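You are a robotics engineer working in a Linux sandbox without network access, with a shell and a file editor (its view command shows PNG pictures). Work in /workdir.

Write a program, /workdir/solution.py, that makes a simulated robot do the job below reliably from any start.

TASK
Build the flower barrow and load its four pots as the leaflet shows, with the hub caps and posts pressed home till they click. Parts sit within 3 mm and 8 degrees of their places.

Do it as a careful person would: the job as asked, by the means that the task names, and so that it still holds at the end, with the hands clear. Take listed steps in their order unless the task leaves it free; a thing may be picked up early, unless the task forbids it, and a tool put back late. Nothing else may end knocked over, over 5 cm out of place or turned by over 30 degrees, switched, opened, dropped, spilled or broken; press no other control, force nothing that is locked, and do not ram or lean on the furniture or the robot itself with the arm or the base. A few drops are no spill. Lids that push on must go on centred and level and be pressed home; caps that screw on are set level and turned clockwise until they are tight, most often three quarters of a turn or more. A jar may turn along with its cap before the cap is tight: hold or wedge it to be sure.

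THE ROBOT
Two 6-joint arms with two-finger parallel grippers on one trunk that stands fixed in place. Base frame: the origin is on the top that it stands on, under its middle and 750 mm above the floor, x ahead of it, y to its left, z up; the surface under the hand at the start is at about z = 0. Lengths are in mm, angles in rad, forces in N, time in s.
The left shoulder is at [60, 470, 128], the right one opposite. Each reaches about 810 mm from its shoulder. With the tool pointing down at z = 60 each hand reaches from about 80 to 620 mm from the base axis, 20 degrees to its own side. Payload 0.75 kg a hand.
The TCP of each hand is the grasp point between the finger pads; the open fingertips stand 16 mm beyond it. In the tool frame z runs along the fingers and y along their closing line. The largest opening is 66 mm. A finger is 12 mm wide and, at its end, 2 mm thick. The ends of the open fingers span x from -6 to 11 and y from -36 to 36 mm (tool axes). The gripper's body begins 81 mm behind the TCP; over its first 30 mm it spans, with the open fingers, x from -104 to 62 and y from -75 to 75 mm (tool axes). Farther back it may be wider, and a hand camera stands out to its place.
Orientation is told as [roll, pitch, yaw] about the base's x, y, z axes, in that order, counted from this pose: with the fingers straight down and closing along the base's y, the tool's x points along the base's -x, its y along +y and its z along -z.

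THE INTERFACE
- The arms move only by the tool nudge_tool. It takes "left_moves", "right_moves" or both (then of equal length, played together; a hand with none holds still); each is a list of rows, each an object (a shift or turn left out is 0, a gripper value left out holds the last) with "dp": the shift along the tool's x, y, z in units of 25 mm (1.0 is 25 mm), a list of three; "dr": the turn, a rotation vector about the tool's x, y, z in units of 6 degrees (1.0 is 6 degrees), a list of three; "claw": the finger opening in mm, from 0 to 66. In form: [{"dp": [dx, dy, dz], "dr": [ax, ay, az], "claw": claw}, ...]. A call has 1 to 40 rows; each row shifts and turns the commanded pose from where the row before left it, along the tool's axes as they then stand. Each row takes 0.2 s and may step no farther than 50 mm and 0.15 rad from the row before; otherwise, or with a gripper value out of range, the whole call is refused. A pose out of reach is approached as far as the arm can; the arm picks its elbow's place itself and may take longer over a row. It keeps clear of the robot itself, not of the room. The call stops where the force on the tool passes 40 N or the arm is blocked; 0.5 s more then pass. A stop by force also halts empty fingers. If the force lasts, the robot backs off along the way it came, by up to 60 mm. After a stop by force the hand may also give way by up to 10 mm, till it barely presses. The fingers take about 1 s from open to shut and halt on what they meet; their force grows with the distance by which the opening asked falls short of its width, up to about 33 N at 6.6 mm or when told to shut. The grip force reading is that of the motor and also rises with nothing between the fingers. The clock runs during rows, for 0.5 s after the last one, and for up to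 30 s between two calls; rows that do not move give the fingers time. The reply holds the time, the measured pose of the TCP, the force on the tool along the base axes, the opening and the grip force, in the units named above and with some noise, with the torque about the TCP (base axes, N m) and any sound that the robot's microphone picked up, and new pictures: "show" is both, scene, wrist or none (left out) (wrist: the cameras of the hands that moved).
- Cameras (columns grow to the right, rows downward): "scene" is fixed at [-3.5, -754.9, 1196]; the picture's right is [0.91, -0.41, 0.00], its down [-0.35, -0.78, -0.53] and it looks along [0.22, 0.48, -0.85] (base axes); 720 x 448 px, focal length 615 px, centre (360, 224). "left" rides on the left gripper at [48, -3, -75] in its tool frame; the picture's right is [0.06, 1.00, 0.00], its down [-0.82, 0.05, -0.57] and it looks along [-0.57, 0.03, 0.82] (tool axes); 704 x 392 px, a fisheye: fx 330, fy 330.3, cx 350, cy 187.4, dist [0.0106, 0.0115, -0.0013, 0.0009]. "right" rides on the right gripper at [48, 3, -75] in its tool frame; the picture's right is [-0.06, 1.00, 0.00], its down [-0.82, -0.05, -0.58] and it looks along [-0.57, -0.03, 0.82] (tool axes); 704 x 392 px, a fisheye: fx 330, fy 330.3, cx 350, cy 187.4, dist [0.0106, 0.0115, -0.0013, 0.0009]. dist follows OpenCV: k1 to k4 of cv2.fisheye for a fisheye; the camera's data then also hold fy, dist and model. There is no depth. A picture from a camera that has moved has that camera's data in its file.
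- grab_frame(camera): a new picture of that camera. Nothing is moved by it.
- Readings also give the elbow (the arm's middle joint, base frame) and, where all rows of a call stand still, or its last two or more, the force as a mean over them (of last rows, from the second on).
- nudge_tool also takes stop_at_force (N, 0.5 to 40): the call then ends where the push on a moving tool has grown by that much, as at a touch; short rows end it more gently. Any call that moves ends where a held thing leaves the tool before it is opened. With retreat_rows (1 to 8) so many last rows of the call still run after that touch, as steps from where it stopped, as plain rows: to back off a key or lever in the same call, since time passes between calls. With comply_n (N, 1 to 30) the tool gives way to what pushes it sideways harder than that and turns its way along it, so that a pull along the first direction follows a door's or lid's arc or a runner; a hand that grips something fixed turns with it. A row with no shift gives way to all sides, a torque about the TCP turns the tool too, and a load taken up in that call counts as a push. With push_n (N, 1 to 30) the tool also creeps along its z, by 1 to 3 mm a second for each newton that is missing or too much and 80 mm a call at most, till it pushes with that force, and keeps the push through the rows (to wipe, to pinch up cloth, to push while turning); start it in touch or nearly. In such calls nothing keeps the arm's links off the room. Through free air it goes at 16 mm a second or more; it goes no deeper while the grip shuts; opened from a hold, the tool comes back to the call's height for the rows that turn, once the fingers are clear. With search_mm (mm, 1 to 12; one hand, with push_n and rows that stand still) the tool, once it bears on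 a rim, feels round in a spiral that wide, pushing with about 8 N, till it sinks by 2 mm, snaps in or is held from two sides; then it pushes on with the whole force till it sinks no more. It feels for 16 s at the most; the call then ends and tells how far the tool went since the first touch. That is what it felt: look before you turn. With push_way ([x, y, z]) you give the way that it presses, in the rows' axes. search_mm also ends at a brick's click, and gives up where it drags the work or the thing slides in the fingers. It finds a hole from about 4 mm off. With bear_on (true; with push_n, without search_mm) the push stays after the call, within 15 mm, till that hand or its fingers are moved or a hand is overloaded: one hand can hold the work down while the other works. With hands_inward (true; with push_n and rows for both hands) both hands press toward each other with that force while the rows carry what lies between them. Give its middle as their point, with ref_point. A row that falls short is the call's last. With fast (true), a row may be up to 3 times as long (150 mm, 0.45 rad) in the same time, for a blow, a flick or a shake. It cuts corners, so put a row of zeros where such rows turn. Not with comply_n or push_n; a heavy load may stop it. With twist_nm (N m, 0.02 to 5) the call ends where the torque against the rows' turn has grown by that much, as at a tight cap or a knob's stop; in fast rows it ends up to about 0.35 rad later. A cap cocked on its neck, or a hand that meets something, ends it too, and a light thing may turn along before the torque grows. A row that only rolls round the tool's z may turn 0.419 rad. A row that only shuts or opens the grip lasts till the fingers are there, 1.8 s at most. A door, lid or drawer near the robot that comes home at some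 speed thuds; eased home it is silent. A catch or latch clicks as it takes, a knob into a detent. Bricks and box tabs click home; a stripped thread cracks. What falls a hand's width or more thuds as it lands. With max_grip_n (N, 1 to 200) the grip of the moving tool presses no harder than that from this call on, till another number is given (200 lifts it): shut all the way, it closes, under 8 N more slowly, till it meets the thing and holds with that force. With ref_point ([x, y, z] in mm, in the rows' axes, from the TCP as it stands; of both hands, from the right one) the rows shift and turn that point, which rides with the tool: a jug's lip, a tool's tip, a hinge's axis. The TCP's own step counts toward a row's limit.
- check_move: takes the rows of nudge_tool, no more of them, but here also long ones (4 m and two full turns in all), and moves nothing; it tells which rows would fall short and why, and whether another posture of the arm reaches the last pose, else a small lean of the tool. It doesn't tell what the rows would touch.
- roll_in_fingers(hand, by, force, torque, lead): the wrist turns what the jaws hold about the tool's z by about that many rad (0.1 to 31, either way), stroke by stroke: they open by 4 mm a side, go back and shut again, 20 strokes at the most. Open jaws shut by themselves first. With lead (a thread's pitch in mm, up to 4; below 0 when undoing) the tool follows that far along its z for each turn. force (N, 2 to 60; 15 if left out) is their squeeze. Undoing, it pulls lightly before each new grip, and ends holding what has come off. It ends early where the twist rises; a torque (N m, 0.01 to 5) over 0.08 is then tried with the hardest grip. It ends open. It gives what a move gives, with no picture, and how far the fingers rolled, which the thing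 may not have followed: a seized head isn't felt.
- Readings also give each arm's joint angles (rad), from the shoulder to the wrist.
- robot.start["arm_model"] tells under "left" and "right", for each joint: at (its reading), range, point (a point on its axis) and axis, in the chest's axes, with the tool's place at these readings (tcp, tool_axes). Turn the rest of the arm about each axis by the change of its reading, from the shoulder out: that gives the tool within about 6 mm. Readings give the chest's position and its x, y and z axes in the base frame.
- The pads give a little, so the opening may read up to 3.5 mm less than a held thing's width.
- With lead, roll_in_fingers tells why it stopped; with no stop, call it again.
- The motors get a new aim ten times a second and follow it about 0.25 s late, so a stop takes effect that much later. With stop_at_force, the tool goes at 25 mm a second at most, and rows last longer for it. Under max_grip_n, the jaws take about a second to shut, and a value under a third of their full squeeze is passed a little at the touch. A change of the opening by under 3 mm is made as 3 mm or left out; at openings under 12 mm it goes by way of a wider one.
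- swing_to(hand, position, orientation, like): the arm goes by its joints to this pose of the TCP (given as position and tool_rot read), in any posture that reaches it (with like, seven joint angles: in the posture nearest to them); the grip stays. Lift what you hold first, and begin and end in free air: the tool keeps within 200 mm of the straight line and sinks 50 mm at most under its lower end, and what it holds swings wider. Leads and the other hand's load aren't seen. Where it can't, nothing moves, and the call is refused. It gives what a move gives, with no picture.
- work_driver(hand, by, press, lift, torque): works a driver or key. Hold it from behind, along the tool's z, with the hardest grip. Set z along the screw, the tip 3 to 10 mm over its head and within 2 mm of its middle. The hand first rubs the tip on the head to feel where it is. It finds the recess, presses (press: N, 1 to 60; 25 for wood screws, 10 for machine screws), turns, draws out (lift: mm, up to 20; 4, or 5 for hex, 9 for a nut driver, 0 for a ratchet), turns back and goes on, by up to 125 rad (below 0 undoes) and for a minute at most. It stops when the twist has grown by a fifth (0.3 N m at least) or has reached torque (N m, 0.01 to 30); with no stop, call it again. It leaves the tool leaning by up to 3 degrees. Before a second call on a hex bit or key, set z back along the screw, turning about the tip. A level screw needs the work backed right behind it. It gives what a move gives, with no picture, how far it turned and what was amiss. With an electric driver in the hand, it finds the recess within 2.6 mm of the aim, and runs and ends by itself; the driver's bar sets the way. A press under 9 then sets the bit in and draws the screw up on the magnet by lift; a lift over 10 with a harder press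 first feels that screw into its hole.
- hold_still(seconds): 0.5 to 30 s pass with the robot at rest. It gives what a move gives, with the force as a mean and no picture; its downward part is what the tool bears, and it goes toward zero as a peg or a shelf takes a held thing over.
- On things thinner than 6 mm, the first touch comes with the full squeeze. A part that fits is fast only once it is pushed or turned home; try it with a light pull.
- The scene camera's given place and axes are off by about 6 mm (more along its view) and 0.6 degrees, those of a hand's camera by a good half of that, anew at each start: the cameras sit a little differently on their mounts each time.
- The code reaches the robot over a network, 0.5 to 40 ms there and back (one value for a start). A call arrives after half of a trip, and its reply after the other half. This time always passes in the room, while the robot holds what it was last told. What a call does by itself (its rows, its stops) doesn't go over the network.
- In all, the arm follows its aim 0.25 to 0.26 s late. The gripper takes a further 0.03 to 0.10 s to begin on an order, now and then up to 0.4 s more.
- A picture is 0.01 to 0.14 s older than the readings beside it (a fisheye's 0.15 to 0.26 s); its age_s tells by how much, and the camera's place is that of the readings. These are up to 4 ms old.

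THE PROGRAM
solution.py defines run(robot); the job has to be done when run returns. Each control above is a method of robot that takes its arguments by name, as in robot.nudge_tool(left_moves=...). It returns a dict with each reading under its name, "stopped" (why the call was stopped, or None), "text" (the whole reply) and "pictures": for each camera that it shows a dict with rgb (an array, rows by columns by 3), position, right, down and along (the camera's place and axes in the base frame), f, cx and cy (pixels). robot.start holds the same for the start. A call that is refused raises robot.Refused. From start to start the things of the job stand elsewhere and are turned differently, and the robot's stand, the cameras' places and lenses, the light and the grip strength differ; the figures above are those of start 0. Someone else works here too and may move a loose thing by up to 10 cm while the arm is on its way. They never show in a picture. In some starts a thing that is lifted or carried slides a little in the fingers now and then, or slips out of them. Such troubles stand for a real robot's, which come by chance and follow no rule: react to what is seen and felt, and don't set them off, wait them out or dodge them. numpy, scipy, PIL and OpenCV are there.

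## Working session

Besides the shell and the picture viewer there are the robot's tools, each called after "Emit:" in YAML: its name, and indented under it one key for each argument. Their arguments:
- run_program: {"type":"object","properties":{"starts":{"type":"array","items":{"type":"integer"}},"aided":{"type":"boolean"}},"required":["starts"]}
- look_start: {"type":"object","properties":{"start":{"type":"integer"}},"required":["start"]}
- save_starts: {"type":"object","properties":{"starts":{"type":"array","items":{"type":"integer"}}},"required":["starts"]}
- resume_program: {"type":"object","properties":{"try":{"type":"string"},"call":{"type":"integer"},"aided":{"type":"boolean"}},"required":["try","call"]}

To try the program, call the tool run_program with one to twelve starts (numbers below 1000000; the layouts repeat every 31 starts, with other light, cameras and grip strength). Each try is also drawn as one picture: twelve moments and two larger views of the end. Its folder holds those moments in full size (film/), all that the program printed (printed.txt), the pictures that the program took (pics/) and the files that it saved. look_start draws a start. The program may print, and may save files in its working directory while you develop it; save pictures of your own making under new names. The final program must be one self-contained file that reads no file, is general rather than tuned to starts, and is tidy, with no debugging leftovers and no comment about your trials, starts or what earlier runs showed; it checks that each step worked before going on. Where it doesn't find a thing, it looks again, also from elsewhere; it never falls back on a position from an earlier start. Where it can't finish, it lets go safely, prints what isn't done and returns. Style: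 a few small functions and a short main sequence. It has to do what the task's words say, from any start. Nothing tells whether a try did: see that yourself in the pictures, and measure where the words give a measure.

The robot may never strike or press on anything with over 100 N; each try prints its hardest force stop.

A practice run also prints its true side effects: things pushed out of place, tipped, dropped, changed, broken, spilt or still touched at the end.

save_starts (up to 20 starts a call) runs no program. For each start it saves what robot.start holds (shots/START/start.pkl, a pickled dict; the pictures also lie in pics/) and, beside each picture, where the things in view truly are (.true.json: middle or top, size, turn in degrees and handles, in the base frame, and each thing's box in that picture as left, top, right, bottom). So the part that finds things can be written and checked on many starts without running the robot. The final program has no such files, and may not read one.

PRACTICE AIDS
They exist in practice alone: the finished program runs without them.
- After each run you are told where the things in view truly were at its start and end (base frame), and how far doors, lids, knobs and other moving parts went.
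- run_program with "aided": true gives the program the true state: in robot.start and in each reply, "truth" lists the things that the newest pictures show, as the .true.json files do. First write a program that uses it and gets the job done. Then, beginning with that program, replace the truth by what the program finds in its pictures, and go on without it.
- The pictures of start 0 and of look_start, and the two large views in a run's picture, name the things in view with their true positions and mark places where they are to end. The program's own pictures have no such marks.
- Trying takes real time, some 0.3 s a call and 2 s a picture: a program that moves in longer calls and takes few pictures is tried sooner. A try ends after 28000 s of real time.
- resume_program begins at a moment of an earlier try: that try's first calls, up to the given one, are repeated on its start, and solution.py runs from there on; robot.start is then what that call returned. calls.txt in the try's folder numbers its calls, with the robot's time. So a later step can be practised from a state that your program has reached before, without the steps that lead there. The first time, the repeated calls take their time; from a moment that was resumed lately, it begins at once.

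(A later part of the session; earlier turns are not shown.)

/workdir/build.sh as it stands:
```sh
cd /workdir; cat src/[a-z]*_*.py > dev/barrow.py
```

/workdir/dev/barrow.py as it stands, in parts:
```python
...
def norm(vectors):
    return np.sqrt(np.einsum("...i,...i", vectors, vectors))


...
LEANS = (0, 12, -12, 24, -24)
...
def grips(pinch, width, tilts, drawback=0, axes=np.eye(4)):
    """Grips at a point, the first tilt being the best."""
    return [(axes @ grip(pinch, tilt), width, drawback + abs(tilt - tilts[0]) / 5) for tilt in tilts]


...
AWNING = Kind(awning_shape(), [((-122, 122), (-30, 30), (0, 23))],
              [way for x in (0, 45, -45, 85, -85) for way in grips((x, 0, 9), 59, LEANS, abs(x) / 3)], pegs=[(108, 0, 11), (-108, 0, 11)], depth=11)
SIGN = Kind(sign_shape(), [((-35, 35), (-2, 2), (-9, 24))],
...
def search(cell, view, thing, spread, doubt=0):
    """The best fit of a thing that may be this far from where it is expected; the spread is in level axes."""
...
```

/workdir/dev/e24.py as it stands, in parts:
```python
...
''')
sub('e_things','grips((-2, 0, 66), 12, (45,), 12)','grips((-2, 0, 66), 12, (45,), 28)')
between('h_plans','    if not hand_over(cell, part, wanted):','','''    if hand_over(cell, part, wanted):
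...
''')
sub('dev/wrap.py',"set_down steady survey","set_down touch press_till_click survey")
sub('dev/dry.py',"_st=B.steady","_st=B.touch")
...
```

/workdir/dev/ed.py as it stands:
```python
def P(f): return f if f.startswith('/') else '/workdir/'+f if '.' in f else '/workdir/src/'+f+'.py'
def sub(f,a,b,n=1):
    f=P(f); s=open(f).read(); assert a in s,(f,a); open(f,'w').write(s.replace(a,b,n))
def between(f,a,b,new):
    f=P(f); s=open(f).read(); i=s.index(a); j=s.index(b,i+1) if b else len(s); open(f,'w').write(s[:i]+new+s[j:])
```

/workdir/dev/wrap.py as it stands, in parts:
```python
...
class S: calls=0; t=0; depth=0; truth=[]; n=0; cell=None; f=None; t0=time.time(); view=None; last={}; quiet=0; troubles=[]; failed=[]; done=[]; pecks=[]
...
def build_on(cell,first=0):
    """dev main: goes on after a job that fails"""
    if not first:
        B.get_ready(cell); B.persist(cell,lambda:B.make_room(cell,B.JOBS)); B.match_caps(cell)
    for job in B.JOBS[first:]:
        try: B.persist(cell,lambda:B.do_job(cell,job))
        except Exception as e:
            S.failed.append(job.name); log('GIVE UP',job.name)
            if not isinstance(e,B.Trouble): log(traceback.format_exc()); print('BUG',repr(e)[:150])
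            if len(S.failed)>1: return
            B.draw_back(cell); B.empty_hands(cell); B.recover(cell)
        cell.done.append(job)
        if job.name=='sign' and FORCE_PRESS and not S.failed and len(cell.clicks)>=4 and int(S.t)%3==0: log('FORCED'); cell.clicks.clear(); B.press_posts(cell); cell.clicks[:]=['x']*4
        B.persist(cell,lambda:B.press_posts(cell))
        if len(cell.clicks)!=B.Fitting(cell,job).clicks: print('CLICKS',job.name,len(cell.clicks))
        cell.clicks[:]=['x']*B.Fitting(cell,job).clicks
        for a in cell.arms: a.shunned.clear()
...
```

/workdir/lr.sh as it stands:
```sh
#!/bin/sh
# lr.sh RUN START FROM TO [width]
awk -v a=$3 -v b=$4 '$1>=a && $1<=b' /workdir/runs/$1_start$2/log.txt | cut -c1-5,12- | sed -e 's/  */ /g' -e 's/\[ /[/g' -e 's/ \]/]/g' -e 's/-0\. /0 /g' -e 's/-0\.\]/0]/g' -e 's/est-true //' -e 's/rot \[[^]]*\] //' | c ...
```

```bash
cd /workdir; cat > dev/t23.py <<'E'
import re,sys,glob,numpy as np
for f in sorted(glob.glob('/workdir/runs/0[12][0-9]_start*/log.txt')):
    run=f.split('/')[-2]; out=[]; held={}; pushed=False; n=0
    for l in open(f):
        l=re.sub(' +',' ',l).strip()
        m=re.search(r'(take_hold|pick) (left|right) ([a-z ]+\d?) ',l)
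        if m: held[m.group(2)]=m.group(3); pushed=False; n+=1
        if 'PUSH' in l or 'push [' in l: pushed=True
        m=re.search(r'sight_load ([a-z ]+\d?) q ([\d.]+).*moved \[(.*?)\]',l)
        if m:
            v=np.array([float(x) for x in m.group(3).split()])
            if not pushed and np.linalg.norm(v[:3])>4 and float(m.group(2))>.6: out.append('%s:%s%s'%(l.split()[0],m.group(1),v[:3].round().astype(int)))
        m=re.search(r'!! stopped in row \d+ \((\w+) hand\): the held thing left',l)
        if m: out.append('%s:OUT(%s)'%(l.split()[0],held.get(m.group(1))))
    if out: print(run[:3]+'_'+run[9:],n,' '.join(out)[:200])
E
python dev/t23.py
```

```text
010_14 0 48:OUT(None)
011_10 0 68:OUT(None)
011_11 0 60:white pot[4 0 0]
011_8 0 105:OUT(None)
012_41 3 171:OUT(wheel 1)
012_52 9 70:OUT(body)
017_33 0 36:cap 1[1 2 6]
019_15 9 270:blue pot[1 0 6] 295:yellow pot[0 0 5] 321:purple pot[0 0 4]
019_18 11 299:white pot[-1  0  5] 405:rail 1[ 5  0 -5]
019_23 16 480:white pot[0 0 6] 506:blue pot[1 0 5] 584:rail 1[ 2  0 -6]
022_13 16 162:OUT(cap 1) 380:rail 1[-4  1 -5] 584:awning[ 0  0 -5] 600:OUT(awning)
022_15 14 913:rail 2[6 0 4]
022_17 17 406:rail 1[ 2  0 -5]
022_18 18 371:rail 1[-6  1 -6] 570:OUT(awning) 657:awning[ 0  0 -7]
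022_2 20 409:rail 1[4 0 2] 476:rail 2[ 5  0 -5]
022_20 19 431:rail 1[ 0  0 -5]
022_22 19 454:rail 1[-4  0  2]
022_23 17 402:yellow pot[-2  0  5] 462:rail 1[ 1  0 -5] 464:rail 1[-1  0  5] 646:OUT(awning)
022_5 21 623:rail 2[-4  0  2]
022_9 17 383:rail 1[-2  0  5] 427:rail 2[ 4  0 -4] 615:OUT(awning)
023_15 21 732:yellow pot[0 0 4] 760:purple pot[0 1 8]
023_23 15 360:purple pot[-1  0  4] 522:OUT(awning)
023_9 18 326:white pot[-2  0  8]
```

```bash
cd /workdir/dev; python - <<'E'
from ed import *
sub('e_things','''              [way for x in (0, 45, -45, 85, -85) for way in grips((x, 0, 9), 59, LEANS, abs(x) / 3)], pegs''','''              [way for x, tilt in product((0, 45, -45, 85, -85), LEANS)
               for way in grips((x, 0, 6.5 + abs(tilt) / 10), 59, (tilt,), abs(x) / 3 + abs(tilt) / 5)], pegs''')
sub('dev/wrap.py',"int(S.t)%3==0","int(S.t)%4==0")
E
cd ..; sh build.sh; cd dev; timeout 200 python dry.py 9 20 | cut -c1-100; cat ../solution.py
```

```text
9 36/44s OK L:body ->(210,-10,-14) [0,0/38] [dy 182] [0,0/38] [dy -4] R:cap1 ->(120,160,0) L:cap1 [-
20 15/22s OK R:awning ->(345,-390,90) L:body ->(230,30,180) [0,0/38] [dy -56] [0,0/38] [dy 150] [-50
import sys; sys.path.insert(0,'/workdir/dev')
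import wrap, barrow as B
def run(robot): wrap.guarded(robot, lambda r: wrap.build_on(B.Cell(r)), 3000, 1400)
```

Emit:
run_program:
  starts: [9,15,18,24,3,4,6,8,10,11,12,14]
  aided: true

```text
start 9: the program ran to its end; ended at 1286 s after 589 calls; force stops 0; side effects: none; picture: runs/024_start9/film.png
truly, at the start (base frame, mm): barrow body middle [250.0, -26.0, 27.0], turned 2.0 degrees; pink wheel middle [361.0, 247.0, 37.0], turned -55.0 degrees; picket rail middle [259.0, 127.0, 28.0], turned -55.0 degrees; pink wheel middle [410.0, 177.0, 37.0], turned -55.0 degrees; picket rail middle [296.0, 153.0, 28.0], turned -55.0 degrees; white flower pot middle [365.0, -516.0, 25.0], turned -141.0 degrees; blue flower pot middle [188.0, -122.0, 25.0], turned -3.0 degrees; yellow flower pot middle [111.0, -191.0, 25.0], turned -132.0 degrees; purple flower pot middle [203.0, -312.0, 25.0], turned 6.0 degrees; striped awning middle [397.0, -255.0, 12.0], turned -77.0 degrees; shop sign middle [370.0, 141.0, 28.0], turned -55.0 degrees; hub cap middle [326.0, -415.0, 8.0], turned 22.0 degrees; awning post middle [309.0, 229.0, 74.0], turned -55.0 degrees; hub cap middle [227.0, -525.0, 8.0], turned 157.0 degrees; awning post middle [341.0, 184.0, 74.0], turned -55.0 degrees; drilled block middle [320.0, 170.0, 10.0], turned -55.0 degrees
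truly, at the end (base frame, mm): barrow body middle [224.0, -14.0, 27.0], turned -16.0 degrees; pink wheel middle [135.0, -47.0, 29.0], turned -16.0 degrees; picket rail middle [195.0, -39.0, 62.0], turned 164.0 degrees; pink wheel middle [167.0, 61.0, 29.0], turned -16.0 degrees; picket rail middle [213.0, 22.0, 62.0], turned -16.0 degrees; white flower pot middle [132.0, 12.0, 70.0], turned -146.0 degrees; blue flower pot middle [179.0, -1.0, 70.0], turned -7.0 degrees; yellow flower pot middle [227.0, -16.0, 70.0], turned -140.0 degrees; purple flower pot middle [275.0, -30.0, 70.0], turned 13.0 degrees; striped awning middle [204.0, -9.0, 160.0], turned -17.0 degrees; shop sign middle [204.0, -9.0, 179.0], turned 163.0 degrees; hub cap middle [171.0, 73.0, 30.0], turned 164.0 degrees; awning post middle [307.0, -39.0, 108.0], turned -121.0 degrees; hub cap middle [132.0, -59.0, 30.0], turned -16.0 degrees; awning post middle [100.0, 22.0, 108.0], turned -61.0 degrees; drilled block middle [320.0, 171.0, 10.0], turned -55.0 degrees
END | jobs 14 failed [] calls 589 looks 128 t 1286 real 1527 cpu 105
pecks WwWCCWBYPRRPPAS
troubles ['64:left arm was stopped in row 6 (left hand): the', "520:awning isn't where it was"]

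start 15: the program ran to its end; ended at 1645 s after 700 calls; force stops 0; side effects: barrow body is still touched; picture: runs/024_start15/film.png
truly, at the start (base frame, mm): barrow body middle [357.0, -79.0, 27.0], turned -174.0 degrees; pink wheel middle [304.0, 171.0, 37.0], turned -107.0 degrees; picket rail middle [146.0, 178.0, 28.0], turned -107.0 degrees; pink wheel middle [279.0, 89.0, 37.0], turned -107.0 degrees; picket rail middle [189.0, 165.0, 28.0], turned -107.0 degrees; white flower pot middle [276.0, -286.0, 25.0], turned 145.0 degrees; blue flower pot middle [111.0, -60.0, 25.0], turned -80.0 degrees; yellow flower pot middle [246.0, -187.0, 25.0], turned 78.0 degrees; purple flower pot middle [376.0, -442.0, 25.0], turned 176.0 degrees; striped awning middle [545.0, -273.0, 12.0], turned 174.0 degrees; shop sign middle [227.0, 99.0, 28.0], turned -107.0 degrees; hub cap middle [177.0, -117.0, 8.0], turned 66.0 degrees; awning post middle [258.0, 201.0, 74.0], turned -107.0 degrees; hub cap middle [313.0, -162.0, 8.0], turned 84.0 degrees; awning post middle [242.0, 148.0, 74.0], turned -107.0 degrees; drilled block middle [218.0, 156.0, 10.0], turned -107.0 degrees
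truly, at the end (base frame, mm): barrow body middle [227.0, 234.0, 194.0], turned -28.0 degrees; pink wheel middle [229.0, 185.0, 113.0], turned -14.0 degrees; picket rail middle [167.0, 445.0, 16.0], turned 84.0 degrees; pink wheel middle [198.0, 293.0, 126.0], turned -108.0 degrees; picket rail middle [345.0, 297.0, 3.0], turned 64.0 degrees; white flower pot middle [293.0, 532.0, 19.0], turned 177.0 degrees; blue flower pot middle [193.0, 455.0, 23.0], turned 154.0 degrees; yellow flower pot middle [372.0, 505.0, 19.0], turned -7.0 degrees; purple flower pot middle [217.0, 406.0, 19.0], turned -110.0 degrees; striped awning middle [545.0, -273.0, 12.0], turned 174.0 degrees; shop sign middle [361.0, -6.0, 22.0], turned -53.0 degrees; hub cap middle [233.0, 173.0, 112.0], turned -162.0 degrees; awning post middle [359.0, 91.0, 26.0], turned -77.0 degrees; hub cap middle [195.0, 305.0, 128.0], turned -13.0 degrees; awning post middle [269.0, -330.0, 6.0], turned 2.0 degrees; drilled block middle [303.0, 15.0, 10.0], turned -60.0 degrees
EXC Trouble("the body can't be found") | jobs 10 failed ['post 1'] calls 700 looks 172 t 1645 real 2073 cpu 107
pecks WWCCWBYPRRPPP
troubles ['427:left arm was stopped in row 5 (left hand): the', "447:post 1 isn't where it was", "475:left arm can't go straight to its goal", '511:post 1 has missed its seat', '565:post 1 has missed its seat', '600:post 1 has missed its seat', "644:body can't be found", "700:body can't be found"]

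start 18: the program ran to its end; ended at 1229 s after 572 calls; force stops 0; side effects: none; picture: runs/024_start18/film.png
truly, at the start (base frame, mm): barrow body middle [405.0, -33.0, 27.0], turned 91.0 degrees; pink wheel middle [321.0, 266.0, 37.0], turned -110.0 degrees; picket rail middle [163.0, 280.0, 28.0], turned -110.0 degrees; pink wheel middle [291.0, 185.0, 37.0], turned -110.0 degrees; picket rail middle [205.0, 265.0, 28.0], turned -110.0 degrees; white flower pot middle [537.0, -325.0, 25.0], turned -161.0 degrees; blue flower pot middle [143.0, 16.0, 25.0], turned -121.0 degrees; yellow flower pot middle [212.0, -441.0, 25.0], turned 151.0 degrees; purple flower pot middle [257.0, -185.0, 25.0], turned 71.0 degrees; striped awning middle [436.0, -339.0, 12.0], turned -88.0 degrees; shop sign middle [239.0, 197.0, 28.0], turned -110.0 degrees; hub cap middle [149.0, -225.0, 8.0], turned -139.0 degrees; awning post middle [276.0, 298.0, 74.0], turned -110.0 degrees; hub cap middle [196.0, -160.0, 8.0], turned 92.0 degrees; awning post middle [257.0, 246.0, 74.0], turned -110.0 degrees; drilled block middle [234.0, 255.0, 10.0], turned -110.0 degrees
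truly, at the end (base frame, mm): barrow body middle [208.0, 16.0, 27.0], turned 165.0 degrees; pink wheel middle [296.0, 50.0, 29.0], turned 165.0 degrees; picket rail middle [237.0, 41.0, 62.0], turned 165.0 degrees; pink wheel middle [267.0, -58.0, 29.0], turned 165.0 degrees; picket rail middle [220.0, -20.0, 62.0], turned 165.0 degrees; white flower pot middle [300.0, -10.0, 70.0], turned 126.0 degrees; blue flower pot middle [252.0, 3.0, 70.0], turned 51.0 degrees; yellow flower pot middle [204.0, 17.0, 70.0], turned -75.0 degrees; purple flower pot middle [157.0, 30.0, 70.0], turned 74.0 degrees; striped awning middle [229.0, 11.0, 160.0], turned -15.0 degrees; shop sign middle [229.0, 11.0, 179.0], turned -15.0 degrees; hub cap middle [263.0, -70.0, 30.0], turned 165.0 degrees; awning post middle [124.0, 39.0, 108.0], turned -45.0 degrees; hub cap middle [300.0, 63.0, 30.0], turned 165.0 degrees; awning post middle [333.0, -18.0, 108.0], turned -90.0 degrees; drilled block middle [234.0, 255.0, 10.0], turned -110.0 degrees
END | jobs 14 failed [] calls 572 looks 128 t 1229 real 1409 cpu 61
pecks WWCCWBYPRRPPAS
troubles ["289:blue pot isn't where it was"]

start 24: the program ran to its end; ended at 1647 s after 764 calls; force stops 1, the hardest at 42 N; side effects: none; picture: runs/024_start24/film.png
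truly, at the start (base frame, mm): barrow body middle [124.0, -59.0, 27.0], turned 95.0 degrees; pink wheel middle [303.0, 219.0, 37.0], turned -121.0 degrees; picket rail middle [151.0, 262.0, 28.0], turned -121.0 degrees; pink wheel middle [260.0, 145.0, 37.0], turned -121.0 degrees; picket rail middle [190.0, 239.0, 28.0], turned -121.0 degrees; white flower pot middle [16.0, -133.0, 25.0], turned 110.0 degrees; blue flower pot middle [333.0, -83.0, 25.0], turned 167.0 degrees; yellow flower pot middle [179.0, -294.0, 25.0], turned -94.0 degrees; purple flower pot middle [183.0, -380.0, 25.0], turned 61.0 degrees; striped awning middle [348.0, -286.0, 12.0], turned -92.0 degrees; shop sign middle [211.0, 166.0, 28.0], turned -121.0 degrees; hub cap middle [441.0, -362.0, 8.0], turned 43.0 degrees; awning post middle [265.0, 259.0, 74.0], turned -121.0 degrees; hub cap middle [221.0, -176.0, 8.0], turned 77.0 degrees; awning post middle [237.0, 211.0, 74.0], turned -121.0 degrees; drilled block middle [216.0, 224.0, 10.0], turned -121.0 degrees
truly, at the end (base frame, mm): barrow body middle [246.0, -8.0, 27.0], turned 14.0 degrees; pink wheel middle [185.0, -80.0, 29.0], turned -166.0 degrees; picket rail middle [233.0, -44.0, 62.0], turned -166.0 degrees; pink wheel middle [158.0, 29.0, 29.0], turned 14.0 degrees; picket rail middle [218.0, 18.0, 62.0], turned 14.0 degrees; white flower pot middle [152.0, -31.0, 70.0], turned 91.0 degrees; blue flower pot middle [200.0, -19.0, 70.0], turned 170.0 degrees; yellow flower pot middle [249.0, -8.0, 70.0], turned -96.0 degrees; purple flower pot middle [297.0, 5.0, 70.0], turned -128.0 degrees; striped awning middle [225.0, -13.0, 160.0], turned 14.0 degrees; shop sign middle [225.0, -13.0, 179.0], turned -166.0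 degrees; hub cap middle [189.0, -93.0, 30.0], turned -166.0 degrees; awning post middle [330.0, 13.0, 108.0], turned -149.0 degrees; hub cap middle [155.0, 41.0, 30.0], turned -166.0 degrees; awning post middle [120.0, -39.0, 108.0], turned -122.0 degrees; little flower pot middle [275.0, 505.0, 19.0], turned -89.0 degrees
END | jobs 14 failed [] calls 764 looks 161 t 1647 real 1819 cpu 96
pecks WWcccCCWBYPRRPPAS
troubles ['228:left hand would meet the table', '253:left arm was stopped in row 5 (left hand): the', "347:cap 2 isn't home", "358:cap 2 can't be moved", "365:cap 2 can't be moved", "401:white pot isn't where it was", "591:rail 2 isn't home", '613:e is no way to fit the rail 2']

start 3: the program ran to its end; ended at 1771 s after 848 calls; force stops 0; side effects: none; picture: runs/024_start3/film.png
truly, at the start (base frame, mm): barrow body middle [229.0, 86.0, 27.0], turned 171.0 degrees; pink wheel middle [355.0, 362.0, 37.0], turned -90.0 degrees; picket rail middle [202.0, 323.0, 28.0], turned -90.0 degrees; pink wheel middle [354.0, 276.0, 37.0], turned -90.0 degrees; picket rail middle [247.0, 323.0, 28.0], turned -90.0 degrees; white flower pot middle [139.0, -323.0, 25.0], turned -143.0 degrees; blue flower pot middle [172.0, -32.0, 25.0], turned 43.0 degrees; yellow flower pot middle [230.0, -185.0, 25.0], turned 180.0 degrees; purple flower pot middle [152.0, -215.0, 25.0], turned -94.0 degrees; striped awning middle [437.0, -228.0, 12.0], turned 102.0 degrees; shop sign middle [301.0, 270.0, 28.0], turned -90.0 degrees; hub cap middle [259.0, -266.0, 8.0], turned -152.0 degrees; awning post middle [302.0, 377.0, 74.0], turned -90.0 degrees; hub cap middle [272.0, -61.0, 8.0], turned -77.0 degrees; awning post middle [302.0, 322.0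, 74.0], turned -90.0 degrees; drilled block middle [277.0, 322.0, 10.0], turned -90.0 degrees
truly, at the end (base frame, mm): barrow body middle [235.0, 3.0, 27.0], turned -19.0 degrees; pink wheel middle [145.0, -26.0, 29.0], turned -19.0 degrees; picket rail middle [204.0, -20.0, 62.0], turned -18.0 degrees; pink wheel middle [180.0, 81.0, 29.0], turned -19.0 degrees; picket rail middle [225.0, 40.0, 62.0], turned -19.0 degrees; white flower pot middle [143.0, 33.0, 70.0], turned -179.0 degrees; blue flower pot middle [192.0, 19.0, 70.0], turned 107.0 degrees; yellow flower pot middle [238.0, 1.0, 70.0], turned 177.0 degrees; purple flower pot middle [285.0, -15.0, 70.0], turned -90.0 degrees; striped awning middle [215.0, 10.0, 160.0], turned -18.0 degrees; shop sign middle [215.0, 10.0, 179.0], turned 162.0 degrees; hub cap middle [184.0, 93.0, 30.0], turned 161.0 degrees; awning post middle [317.0, -24.0, 108.0], turned 165.0 degrees; hub cap middle [141.0, -38.0, 30.0], turned 161.0 degrees; awning post middle [112.0, 44.0, 108.0], turned -170.0 degrees; drilled block middle [275.0, 323.0, 10.0], turned -90.0 degrees
END | jobs 14 failed [] calls 848 looks 181 t 1771 real 1969 cpu 101
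pecks WWWCCWBYPRRPpPaaaAS
troubles ["181:body isn't where it was", "215:body isn't where it was", "378:cap 2 isn't home", "388:cap 2 can't be moved", "395:cap 2 can't be moved", "405:cap 2 isn't where it was", "619:rail 2 isn't home"]

start 4: the program ran to its end; ended at 1306 s after 587 calls; force stops 0; side effects: none; picture: runs/024_start4/film.png
truly, at the start (base frame, mm): barrow body middle [343.0, -136.0, 27.0], turned -12.0 degrees; pink wheel middle [332.0, 252.0, 37.0], turned -94.0 degrees; picket rail middle [177.0, 222.0, 28.0], turned -94.0 degrees; pink wheel middle [327.0, 166.0, 37.0], turned -94.0 degrees; picket rail middle [222.0, 219.0, 28.0], turned -94.0 degrees; white flower pot middle [95.0, -90.0, 25.0], turned -125.0 degrees; blue flower pot middle [435.0, -411.0, 25.0], turned -92.0 degrees; yellow flower pot middle [446.0, -334.0, 25.0], turned 88.0 degrees; purple flower pot middle [112.0, -310.0, 25.0], turned 51.0 degrees; striped awning middle [349.0, -511.0, 12.0], turned -170.0 degrees; shop sign middle [273.0, 164.0, 28.0], turned -94.0 degrees; hub cap middle [174.0, -260.0, 8.0], turned 39.0 degrees; awning post middle [281.0, 270.0, 74.0], turned -94.0 degrees; hub cap middle [315.0, -291.0, 8.0], turned 106.0 degrees; awning post middle [277.0, 215.0, 74.0], turned -94.0 degrees; drilled block middle [252.0, 217.0, 10.0], turned -94.0 degrees
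truly, at the end (base frame, mm): barrow body middle [220.0, 17.0, 27.0], turned 165.0 degrees; pink wheel middle [308.0, 51.0, 29.0], turned -15.0 degrees; picket rail middle [248.0, 42.0, 62.0], turned 165.0 degrees; pink wheel middle [279.0, -57.0, 29.0], turned 165.0 degrees; picket rail middle [232.0, -20.0, 62.0], turned 165.0 degrees; white flower pot middle [312.0, -9.0, 70.0], turned -123.0 degrees; blue flower pot middle [264.0, 4.0, 70.0], turned -164.0 degrees; yellow flower pot middle [215.0, 17.0, 70.0], turned 6.0 degrees; purple flower pot middle [167.0, 30.0, 70.0], turned 11.0 degrees; striped awning middle [240.0, 12.0, 160.0], turned -15.0 degrees; shop sign middle [240.0, 12.0, 179.0], turned -15.0 degrees; hub cap middle [275.0, -70.0, 30.0], turned 165.0 degrees; awning post middle [136.0, 40.0, 108.0], turned -45.0 degrees; hub cap middle [311.0, 63.0, 30.0], turned 165.0 degrees; awning post middle [344.0, -17.0, 108.0], turned -103.0 degrees; drilled block middle [251.0, 218.0, 10.0], turned -94.0 degrees
END | jobs 14 failed [] calls 587 looks 129 t 1306 real 1425 cpu 55
pecks WWCCWBYPRRPPAS
troubles ["15:left hand's views of the body don't agree", "232:cap 2 isn't where it was"]

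start 6: the program ran to its end; ended at 2281 s after 1128 calls; force stops 6, the hardest at 53 N; side effects: barrow pot blue is still touched; picture: runs/024_start6/film.png
truly, at the start (base frame, mm): barrow body middle [345.0, -51.0, 27.0], turned -90.0 degrees; pink wheel middle [466.0, 268.0, 37.0], turned -93.0 degrees; picket rail middle [311.0, 237.0, 28.0], turned -93.0 degrees; pink wheel middle [461.0, 182.0, 37.0], turned -93.0 degrees; picket rail middle [356.0, 234.0, 28.0], turned -93.0 degrees; white flower pot middle [262.0, -452.0, 25.0], turned 36.0 degrees; blue flower pot middle [442.0, -197.0, 25.0], turned 70.0 degrees; yellow flower pot middle [450.0, -401.0, 25.0], turned -81.0 degrees; purple flower pot middle [130.0, -319.0, 25.0], turned -177.0 degrees; striped awning middle [335.0, -295.0, 12.0], turned 1.0 degrees; shop sign middle [408.0, 179.0, 28.0], turned -93.0 degrees; hub cap middle [277.0, -5.0, 8.0], turned -74.0 degrees; awning post middle [414.0, 286.0, 74.0], turned -93.0 degrees; hub cap middle [208.0, -123.0, 8.0], turned -163.0 degrees; awning post middle [411.0, 231.0, 74.0], turned -93.0 degrees; drilled block middle [386.0, 232.0, 10.0], turned -93.0 degrees
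truly, at the end (base frame, mm): barrow body middle [275.0, 72.0, 27.0], turned -52.0 degrees; pink wheel middle [183.0, 96.0, 29.0], turned -52.0 degrees; picket rail middle [326.0, 235.0, 23.0], turned -79.0 degrees; pink wheel middle [275.0, 170.0, 29.0], turned 128.0 degrees; picket rail middle [367.0, 244.0, 28.0], turned -94.0 degrees; white flower pot middle [215.0, 147.0, 70.0], turned -107.0 degrees; blue flower pot middle [248.0, 104.0, 72.0], turned 175.0 degrees; yellow flower pot middle [277.0, 69.0, 70.0], turned -8.0 degrees; purple flower pot middle [308.0, 29.0, 70.0], turned 20.0 degrees; striped awning middle [335.0, -295.0, 12.0], turned 1.0 degrees; shop sign middle [418.0, 189.0, 28.0], turned -94.0 degrees; hub cap middle [174.0, 89.0, 30.0], turned 128.0 degrees; awning post middle [425.0, 295.0, 74.0], turned -93.0 degrees; awning post middle [421.0, 240.0, 74.0], turned -94.0 degrees; drilled block middle [397.0, 242.0, 10.0], turned -94.0 degrees; flower barrow leaflet middle [617.0, -55.0, 133.0], turned -90.0 degrees
CLICKS cap 1 0
END | jobs 7 failed ['cap 1', 'rail 1'] calls 1126 looks 218 t 2281 real 2464 cpu 117
pecks WWcccccCCccccccccccccccccccccccccccccCWBYP
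troubles ['194:left arm was stopped in row 23 (left hand): th', '300:cap 1 has missed its seat', '335:cap 1 has missed its seat', '376:cap 1 lies askew in the fingers', '444:cap 1 lies askew in the fingers', "572:cap 1 didn't go in", "696:cap 1 didn't go in", "837:cap 2 didn't go in", '872:cap 2 lies askew in the fingers', "999:fingers didn't close on the rail 1", '1059:left arm was stopped in row 5 (left hand): the', '1073:left arm was stopped in row 5 (left hand): the']

start 8: the program ran to its end; ended at 1123 s after 547 calls; force stops 0; side effects: none; picture: runs/024_start8/film.png
truly, at the start (base frame, mm): barrow body middle [292.0, 15.0, 27.0], turned -7.0 degrees; pink wheel middle [389.0, 269.0, 37.0], turned -94.0 degrees; picket rail middle [234.0, 238.0, 28.0], turned -94.0 degrees; pink wheel middle [383.0, 183.0, 37.0], turned -94.0 degrees; picket rail middle [279.0, 235.0, 28.0], turned -94.0 degrees; white flower pot middle [286.0, -218.0, 25.0], turned -74.0 degrees; blue flower pot middle [119.0, -122.0, 25.0], turned -45.0 degrees; yellow flower pot middle [221.0, -304.0, 25.0], turned 98.0 degrees; purple flower pot middle [19.0, -233.0, 25.0], turned 104.0 degrees; striped awning middle [390.0, -398.0, 12.0], turned 147.0 degrees; shop sign middle [330.0, 180.0, 28.0], turned -94.0 degrees; hub cap middle [199.0, -413.0, 8.0], turned -47.0 degrees; awning post middle [337.0, 287.0, 74.0], turned -94.0 degrees; hub cap middle [310.0, -71.0, 8.0], turned -159.0 degrees; awning post middle [333.0, 232.0, 74.0], turned -94.0 degrees; drilled block middle [308.0, 234.0, 10.0], turned -94.0 degrees
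truly, at the end (base frame, mm): barrow body middle [227.0, 13.0, 27.0], turned -1.0 degrees; pink wheel middle [150.0, -43.0, 29.0], turned 179.0 degrees; picket rail middle [205.0, -19.0, 62.0], turned -1.0 degrees; pink wheel middle [151.0, 70.0, 29.0], turned -1.0 degrees; picket rail middle [206.0, 45.0, 62.0], turned -1.0 degrees; white flower pot middle [130.0, 13.0, 70.0], turned -81.0 degrees; blue flower pot middle [180.0, 12.0, 70.0], turned -51.0 degrees; yellow flower pot middle [230.0, 12.0, 70.0], turned 101.0 degrees; purple flower pot middle [280.0, 11.0, 70.0], turned -77.0 degrees; striped awning middle [206.0, 12.0, 160.0], turned -1.0 degrees; shop sign middle [206.0, 13.0, 179.0], turned -1.0 degrees; hub cap middle [150.0, -55.0, 30.0], turned -1.0 degrees; awning post middle [314.0, 12.0, 108.0], turned -152.0 degrees; hub cap middle [152.0, 83.0, 30.0], turned -1.0 degrees; awning post middle [98.0, 14.0, 108.0], turned -151.0 degrees; drilled block middle [308.0, 234.0, 10.0], turned -94.0 degrees
END | jobs 14 failed [] calls 547 looks 122 t 1123 real 1299 cpu 58
pecks WWCCWBYPRRPPAS
troubles ["198:cap 2 isn't where it was"]

start 10: the program ran to its end; ended at 1154 s after 540 calls; force stops 0; side effects: none; picture: runs/024_start10/film.png
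truly, at the start (base frame, mm): barrow body middle [267.0, 16.0, 27.0], turned -15.0 degrees; pink wheel middle [358.0, 231.0, 37.0], turned -125.0 degrees; picket rail middle [210.0, 287.0, 28.0], turned -125.0 degrees; pink wheel middle [309.0, 161.0, 37.0], turned -125.0 degrees; picket rail middle [247.0, 261.0, 28.0], turned -125.0 degrees; white flower pot middle [236.0, -330.0, 25.0], turned 47.0 degrees; blue flower pot middle [204.0, -254.0, 25.0], turned 62.0 degrees; yellow flower pot middle [100.0, -276.0, 25.0], turned 173.0 degrees; purple flower pot middle [376.0, -322.0, 25.0], turned -134.0 degrees; striped awning middle [481.0, -284.0, 12.0], turned -84.0 degrees; shop sign middle [262.0, 187.0, 28.0], turned -125.0 degrees; hub cap middle [296.0, -169.0, 8.0], turned 114.0 degrees; awning post middle [324.0, 274.0, 74.0], turned -125.0 degrees; hub cap middle [311.0, -102.0, 8.0], turned -149.0 degrees; awning post middle [292.0, 229.0, 74.0], turned -125.0 degrees; drilled block middle [272.0, 244.0, 10.0], turned -125.0 degrees
truly, at the end (base frame, mm): barrow body middle [250.0, 8.0, 27.0], turned -1.0 degrees; pink wheel middle [173.0, -47.0, 29.0], turned -1.0 degrees; picket rail middle [228.0, -23.0, 62.0], turned -1.0 degrees; pink wheel middle [175.0, 65.0, 29.0], turned -1.0 degrees; picket rail middle [229.0, 41.0, 62.0], turned -1.0 degrees; white flower pot middle [154.0, 9.0, 70.0], turned 37.0 degrees; blue flower pot middle [204.0, 8.0, 70.0], turned 63.0 degrees; yellow flower pot middle [253.0, 8.0, 70.0], turned 88.0 degrees; purple flower pot middle [303.0, 7.0, 70.0], turned -89.0 degrees; striped awning middle [229.0, 9.0, 160.0], turned 179.0 degrees; shop sign middle [229.0, 9.0, 179.0], turned -1.0 degrees; hub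 cap middle [173.0, -60.0, 30.0], turned 179.0 degrees; awning post middle [337.0, 7.0, 108.0], turned -88.0 degrees; hub cap middle [175.0, 78.0, 30.0], turned 179.0 degrees; awning post middle [121.0, 10.0, 108.0], turned -151.0 degrees; drilled block middle [270.0, 244.0, 10.0], turned -126.0 degrees
END | jobs 14 failed [] calls 540 looks 120 t 1154 real 1253 cpu 49
pecks WWCCWBYPRRPPAS
troubles []

start 11: the program ran to its end; ended at 1606 s after 744 calls; force stops 0; side effects: none; picture: runs/024_start11/film.png
truly, at the start (base frame, mm): barrow body middle [324.0, -11.0, 27.0], turned 93.0 degrees; pink wheel middle [386.0, 317.0, 37.0], turned -127.0 degrees; picket rail middle [240.0, 377.0, 28.0], turned -127.0 degrees; pink wheel middle [334.0, 248.0, 37.0], turned -127.0 degrees; picket rail middle [276.0, 350.0, 28.0], turned -127.0 degrees; white flower pot middle [317.0, -359.0, 25.0], turned 23.0 degrees; blue flower pot middle [121.0, 166.0, 25.0], turned 139.0 degrees; yellow flower pot middle [204.0, -324.0, 25.0], turned 160.0 degrees; purple flower pot middle [146.0, -70.0, 25.0], turned -121.0 degrees; striped awning middle [442.0, -370.0, 12.0], turned -102.0 degrees; shop sign middle [288.0, 275.0, 28.0], turned -127.0 degrees; hub cap middle [416.0, 14.0, 8.0], turned 125.0 degrees; awning post middle [353.0, 360.0, 74.0], turned -127.0 degrees; hub cap middle [305.0, -196.0, 8.0], turned 15.0 degrees; awning post middle [320.0, 317.0, 74.0], turned -127.0 degrees; drilled block middle [300.0, 332.0, 10.0], turned -127.0 degrees
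truly, at the end (base frame, mm): barrow body middle [218.0, 26.0, 27.0], turned 166.0 degrees; pink wheel middle [305.0, 62.0, 29.0], turned 166.0 degrees; picket rail middle [246.0, 53.0, 62.0], turned -14.0 degrees; pink wheel middle [278.0, -46.0, 29.0], turned 166.0 degrees; picket rail middle [231.0, -10.0, 62.0], turned -14.0 degrees; white flower pot middle [311.0, 2.0, 70.0], turned 61.0 degrees; blue flower pot middle [262.0, 16.0, 70.0], turned 146.0 degrees; yellow flower pot middle [214.0, 26.0, 70.0], turned -83.0 degrees; purple flower pot middle [166.0, 40.0, 70.0], turned -123.0 degrees; striped awning middle [239.0, 21.0, 160.0], turned 166.0 degrees; shop sign middle [239.0, 21.0, 179.0], turned -14.0 degrees; hub cap middle [308.0, 75.0, 30.0], turned -14.0 degrees; awning post middle [134.0, 47.0, 108.0], turned -104.0 degrees; hub cap middle [275.0, -59.0, 30.0], turned 166.0 degrees; awning post middle [343.0, -5.0, 108.0], turned 91.0 degrees; flower barrow leaflet middle [550.0, 35.0, 133.0], turned -89.0 degrees
END | jobs 14 failed [] calls 743 looks 155 t 1606 real 1732 cpu 82
pecks WWCcCWBYPRrrrrrrrrRPPAS
troubles ['65:right arm was stopped in row 6 (right hand): t', "83:fingers didn't close on the body", '269:left hand would meet the table', "578:rail 2 didn't go in"]

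start 12: the program ran to its end; ended at 1967 s after 897 calls; force stops 0; side effects: none; picture: runs/024_start12/film.png
truly, at the start (base frame, mm): barrow body middle [182.0, 114.0, 27.0], turned 6.0 degrees; pink wheel middle [321.0, 337.0, 37.0], turned -87.0 degrees; picket rail middle [170.0, 289.0, 28.0], turned -87.0 degrees; pink wheel middle [325.0, 251.0, 37.0], turned -87.0 degrees; picket rail middle [215.0, 291.0, 28.0], turned -87.0 degrees; white flower pot middle [97.0, -21.0, 25.0], turned -113.0 degrees; blue flower pot middle [330.0, -24.0, 25.0], turned 64.0 degrees; yellow flower pot middle [200.0, -318.0, 25.0], turned -111.0 degrees; purple flower pot middle [300.0, -118.0, 25.0], turned 16.0 degrees; striped awning middle [414.0, -408.0, 12.0], turned -30.0 degrees; shop sign middle [273.0, 242.0, 28.0], turned -87.0 degrees; hub cap middle [155.0, -147.0, 8.0], turned 112.0 degrees; awning post middle [268.0, 349.0, 74.0], turned -87.0 degrees; hub cap middle [99.0, -174.0, 8.0], turned 53.0 degrees; awning post middle [270.0, 294.0, 74.0], turned -87.0 degrees; flower barrow leaflet middle [551.0, 22.0, 133.0], turned -90.0 degrees
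truly, at the end (base frame, mm): barrow body middle [237.0, 18.0, 27.0], turned 179.0 degrees; pink wheel middle [314.0, 73.0, 29.0], turned -1.0 degrees; picket rail middle [258.0, 50.0, 62.0], turned 179.0 degrees; pink wheel middle [296.0, -68.0, 4.0], turned -58.0 degrees; picket rail middle [257.0, -14.0, 62.0], turned 179.0 degrees; white flower pot middle [332.0, 17.0, 70.0], turned -175.0 degrees; blue flower pot middle [282.0, 17.0, 70.0], turned -69.0 degrees; yellow flower pot middle [232.0, 18.0, 70.0], turned 69.0 degrees; purple flower pot middle [183.0, 18.0, 70.0], turned 19.0 degrees; striped awning middle [258.0, 19.0, 160.0], turned 179.0 degrees; shop sign middle [258.0, 19.0, 179.0], turned 179.0 degrees; hub cap middle [314.0, 86.0, 30.0], turned 179.0 degrees; awning post middle [150.0, 20.0, 108.0], turned -106.0 degrees; hub cap middle [312.0, -52.0, 30.0], turned -1.0 degrees; awning post middle [366.0, 16.0, 108.0], turned -104.0 degrees; flower barrow leaflet middle [551.0, 22.0, 133.0], turned -90.0 degrees
END | jobs 13 failed ['wheel 1'] calls 897 looks 202 t 1967 real 2061 cpu 139
pecks wWWCcccccccCWBYPRRPPAS
troubles ["162:wheel 1 isn't home", "214:wheel 1 isn't home", "263:wheel 1 isn't home", '334:e is no way to fit the wheel 1', '342:e is no way to fit the wheel 1', "355:wheel 1 can't be moved", "366:wheel 1 can't be moved", "471:fingers didn't close on the cap 2"]

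start 14: the program ran to its end; ended at 1282 s after 623 calls; force stops 0; side effects: none; picture: runs/024_start14/film.png
truly, at the start (base frame, mm): barrow body middle [295.0, -1.0, 27.0], turned -90.0 degrees; pink wheel middle [413.0, 319.0, 37.0], turned -109.0 degrees; picket rail middle [256.0, 332.0, 28.0], turned -109.0 degrees; pink wheel middle [385.0, 238.0, 37.0], turned -109.0 degrees; picket rail middle [298.0, 317.0, 28.0], turned -109.0 degrees; white flower pot middle [383.0, -104.0, 25.0], turned -121.0 degrees; blue flower pot middle [51.0, -299.0, 25.0], turned -51.0 degrees; yellow flower pot middle [165.0, -66.0, 25.0], turned -149.0 degrees; purple flower pot middle [242.0, -372.0, 25.0], turned -18.0 degrees; striped awning middle [398.0, -277.0, 12.0], turned -97.0 degrees; shop sign middle [333.0, 250.0, 28.0], turned -109.0 degrees; hub cap middle [252.0, -178.0, 8.0], turned -108.0 degrees; awning post middle [368.0, 350.0, 74.0], turned -109.0 degrees; hub cap middle [194.0, -186.0, 8.0], turned -14.0 degrees; awning post middle [350.0, 299.0, 74.0], turned -109.0 degrees; drilled block middle [327.0, 307.0, 10.0], turned -109.0 degrees
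truly, at the end (base frame, mm): barrow body middle [229.0, 11.0, 27.0], turned -16.0 degrees; pink wheel middle [140.0, -21.0, 29.0], turned 164.0 degrees; picket rail middle [199.0, -13.0, 62.0], turned -16.0 degrees; pink wheel middle [172.0, 87.0, 29.0], turned -16.0 degrees; picket rail middle [217.0, 48.0, 62.0], turned -16.0 degrees; white flower pot middle [136.0, 38.0, 70.0], turned -120.0 degrees; blue flower pot middle [185.0, 25.0, 70.0], turned 13.0 degrees; yellow flower pot middle [232.0, 11.0, 70.0], turned -84.0 degrees; purple flower pot middle [279.0, -5.0, 70.0], turned -12.0 degrees; striped awning middle [209.0, 17.0, 160.0], turned -16.0 degrees; shop sign middle [209.0, 17.0, 179.0], turned 164.0 degrees; hub cap middle [175.0, 99.0, 30.0], turned -16.0 degrees; awning post middle [312.0, -13.0, 108.0], turned 178.0 degrees; hub cap middle [136.0, -34.0, 30.0], turned -16.0 degrees; awning post middle [105.0, 48.0, 108.0], turned -167.0 degrees; flower barrow leaflet middle [555.0, -52.0, 133.0], turned -91.0 degrees
END | jobs 14 failed [] calls 623 looks 132 t 1282 real 1395 cpu 57
pecks WWCCWBYPRRPPAS
troubles ["295:blue pot isn't where it was", '540:right arm was stopped in row 5 (right hand): t']
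```

```bash
cd /workdir; ./lr.sh 024 15 420 515 140 | grep -v -e LOOK -e "^ *[0-9]* move" -e claw -e relax | cut -c1-150 | head -75
```

```text
 421 search body q 0.80 n 156 moved [0.7 -1.5 -0.9 -1.1 -0.3 0.3] [[0.5 0.8 -1.] yaw 0.1 tilt 0.9/0]
 426 PUSH r 14 moved [1. 2.9 -0.3] F [-0.4 -1.4 15.]
 426 approach
 427 !! stopped in row 5 (left hand): the held thing left the tool; the commanded pose is now the measured one heard: thud, thud|stopped in 
 427 TROUBLE the left arm was stopped in row 5 (left hand): the held thing left the tool; the commanded pose is now the measured one
 427 back_out
 427 -> back_out None offsets [176.6 -348.8 172.5]
 427 recover
 436 survey body,post 1
 438 find body
 438 search body q 0.66 n 329 moved [1.9 -1.9 -0.9 0.4 0.1 -0.3] [[-0.9 2.8 -0.9] yaw -0.2 tilt 0.5/0]
 438 detect body q 0.67 [274.4 -4.8 -0.9] on [[-0.9 2.9 -0.9] yaw -0.2 tilt 0.4/0]
 438 look_at body
 440 detect body q 0.00 [274.4 -4.8 -0.9] on [[-0.9 2.9 -0.9] yaw -0.2 tilt 0.4/0]
 440 -> LOST [274.4 -4.8 -0.9] [[-0.9 2.9 -0.9] yaw -0.2 tilt 0.4/0]
 440 find post 1
 440 search post 1 q 0.10 n 5 moved [0.7 0.3 0 0 0. 0.] [[-57.6 -27.1 48.] yaw -24.9 tilt 0.0/90]
 440 detect post 1 q 0.41 [241.2 148.4 19.2] on block [[-17.7 -53.2 -0.8] yaw -0.5 tilt 0.6/0]
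 440 look_at post 1
 442 detect post 1 q 0.91 [309.1 363.2 6.1] on [[3.3 -20.3 0.1] yaw 0.9 tilt 90.0/90]
 442 -> found [309.1 363.2 6.1] [[3.3 -20.3 0.1] yaw 0.9 tilt 90.0/90]
 444 find body
 444 search body q 0.74 n 209 moved [-0.2 5.1 1.2 0.1 -0.3 -0.3] [[-1.8 -2. 0.4] yaw -0.6 tilt 0.5/0]
 444 -> found [273.2 -9.8 0.3] [[-1.8 -2. 0.4] yaw -0.6 tilt 0.5/0]
 444 === JOB post 1 real 1126s cpu 63s
 444 do_job post 1
 445 take_hold left post 1 [-1.9 -7.1 76.3] 12
 447 search post 1 q 0.43 n 52 moved [-10.6 2.6 5.9 0.1 0.5 0.] [[10.9 -11.1 0.3] yaw 0.3 tilt 90.0/90]
 447 TROUBLE the post 1 isn't where it was
 447 recover
 453 survey body,post 1
 455 find body
 455 search body q 0.64 n 343 moved [-0.6 1. 1.1 0.1 0.3 0.3] [[-1.7 -3.1 1.4] yaw -0.3 tilt 0.6/0]
 455 detect body q 0.63 [273.8 -10.9 1.2] on [[-1.5 -3.1 1.2] yaw -0.2 tilt 0.5/0]
 455 look_at body
 457 detect body q 0.69 [275.4 -7.2 0.5] on [[0.2 0.3 0.6] yaw -0.5 tilt 0.3/0]
 457 -> found [275.4 -7.2 0.5] [[0.2 0.3 0.6] yaw -0.5 tilt 0.3/0]
 457 find post 1
 457 search post 1 q 0.42 n 33 moved [-1.6 0.5 -1.9 0.1 0.5 0] [[1.5 -18.8 0.] yaw 0.3 tilt 90.0/90]
 457 detect post 1 q 0.45 [293.8 381. 6.2] on [[-12.2 -3.2 0.6] yaw 0.1 tilt 89.6/90]
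 457 look_at post 1
 459 detect post 1 q 0.47 [411.2 354.5 5.9] on [[-0.9 -9.8 -0.2] yaw 0.6 tilt 90.1/90]
 459 -> LOST [411.2 354.5 5.9] [[-0.9 -9.8 -0.2] yaw 0.6 tilt 90.1/90]
 461 find post 1
 461 search post 1 q 0.71 n 51 moved [1.1 -0.1 4.8 0. -0.2 0.] [[-5.8 -9.8 -0.3] yaw 0.4 tilt 90.1/90]
 461 detect post 1 q 0.72 [406.4 354.3 5.7] on [[-5.7 -9.8 -0.3] yaw 0.5 tilt 90.0/90]
 461 look_at post 1
 463 detect post 1 q 0.31 [301.3 372.5 6.] on [[-4. -7.2 0.] yaw 5.0 tilt 89.9/90]
 463 -> LOST [301.3 372.5 6.] [[-4. -7.2 0.] yaw 5.0 tilt 89.9/90]
 465 find post 1
 465 search post 1 q 0.62 n 16 moved [1.4 0 0.1 0 1.7 0.] [[-3.6 -4.2 0.1] yaw 6.7 tilt 89.9/90]
 465 detect post 1 q 0.64 [408.2 367.8 7.] on [[-3.7 5. 1.] yaw -1.0 tilt 90.1/90]
 465 look_at post 1
 467 detect post 1 q 0.57 [406.7 364.6 6.1] on [[-5.5 -0.5 0] yaw 1.5 tilt 90.1/90]
 467 -> found [406.7 364.6 6.1] [[-5.5 -0.5 0] yaw 1.5 tilt 90.1/90]
 467 === JOB post 1 real 1170s cpu 68s
 467 do_job post 1
 468 take_hold left post 1 [-3.2 -11.8 71.3] 12
 470 search post 1 q 0.83 n 82 moved [0.6 0.6 -2. 0.4 1.4 0.] [[-3.2 0.9 -0.7] yaw -0.0 tilt 90.1/90]
 475 TROUBLE the left arm can't go straight to its goal
 475 recover
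 481 sight_load post 1 q 0.77 n 53 moved [0.2 -0.2 -0.1 -0.1 -0.2 -0.1] [[-2.6 3.1 1.6] yaw -65.6 tilt 45.0/135]
 481 survey body
 484 find body
 484 search body q 0.73 n 351 moved [-0.3 -1.3 0.2 0.1 0.5 0.] [[0.7 1.6 0.6] yaw -0.5 tilt 0.2/0]
 484 -> found [276. -6. 0.6] [[0.7 1.6 0.6] yaw -0.5 tilt 0.2/0]
 484 === JOB post 1 real 1202s cpu 69s
 484 do_job post 1
 486 touch right [104.3 26.3 71.]
 488 search body q 0.65 n 270 moved [-0.4 3. -0.5 0.2 -0.1 -0.2] [[0.3 -1.3 0.1] yaw -0.7 tilt 0.2/0]
 492 PUSH r 14 moved [0.5 1.9 0] F [-1. -1.8 15.3]
 492 approach
 494 sight_load post 1 q 0.75 n 51 moved [0.2 -0.7 0.2 -0.2 -0.2 -0.1] [[0.4 2.9 1.5] yaw -64.7 tilt 0.9/178]
 494 search body q 0.64 n 156 moved [-0.1 -2.7 -0.2 0.2 0.6 0.1] [[1. 1.4 -0.4] yaw 0.4 tilt 0.6/0]
 494 -> approach None offsets [0.6 0.5 45.5]
```

```bash
cd /workdir; ./lr.sh 024 15 495 650 140 | grep -e JOB -e TROUBLE -e "-> peck" -e take_hold -e PUSH -e "!!" -e "back_out None" -e "search post"| cut -c1-150 | head -40; grep -n "LOOK" runs/024_start15/log.txt | awk '$2>=440 && $2<=512' | sed 's/  */ /g' | cut -d' ' -f2,5 | tr '\n' ' '
```

```text
 504 PUSH l 7 moved [0. 0. 0.] F [-0.4 0. 9.3]
 505 -> peck True offsets [1. -1.5 0.4]
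 506 PUSH l 18 moved [-2.2 -4.5 -1.3] F [2. -3.1 17.4]
 508 PUSH l 23 moved [-1.7 -2.4 -7.7] F [-1.2 -2.4 19.3]
 510 PUSH l 28 moved [-1.7 -1.1 -30.9] F [-1.3 -1.5 21.4]
 511 TROUBLE the post 1 has missed its seat
 511 -> back_out None offsets [-2.8 -14. -30.1]
 522 === JOB post 1 real 1323s cpu 74s
 532 take_hold right post 1 [-3.2 11.8 71.3] 12
 535 search post 1 q 0.66 n 64 moved [0 -1.6 -1.1 0.2 0.4 0.] [[-21.8 -13.4 -1.9] yaw 0.4 tilt 90.3/90]
 553 PUSH l 14 moved [-0.2 -0.8 -0.1] F [-2.3 1.8 16.]
 562 PUSH r 7 moved [0.1 0.4 -0.1] F [0. -1.4 7.1]
 563 -> peck True offsets [1.3 3.4 -3.8]
 564 PUSH r 18 moved [0.1 6.9 -1.6] F [0.5 1.9 17.1]
 565 TROUBLE the post 1 has missed its seat
 567 -> back_out None offsets [0.4 5.4 8.8]
 578 === JOB post 1 real 1484s cpu 80s
 585 PUSH l 14 moved [1.6 -2.4 -1.1] F [-2.2 1.4 15.8]
 595 PUSH r 7 moved [0.7 0.9 -0.9] F [-1. 0.5 8.5]
 596 -> peck True offsets [-0.5 0.9 -5.1]
 597 PUSH r 18 moved [1. 6.5 -3.1] F [-1.8 -0.3 17.7]
 599 PUSH r 23 moved [-0.7 2.6 -18.4] F [-0.4 3.8 17.2]
 600 TROUBLE the post 1 has missed its seat
 600 -> back_out None offsets [-1.6 5.6 -29.4]
 644 TROUBLE the body can't be found
440 #99 442 #100 444 #101 447 #102 455 #103 457 #104 459 #105 461 #106 463 #107 465 #108 467 #109 470 #110 481 #111 484 #112 488 #113 494 #114 498 #115 505 #116 507 #117 509 #118 511 #119 
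```

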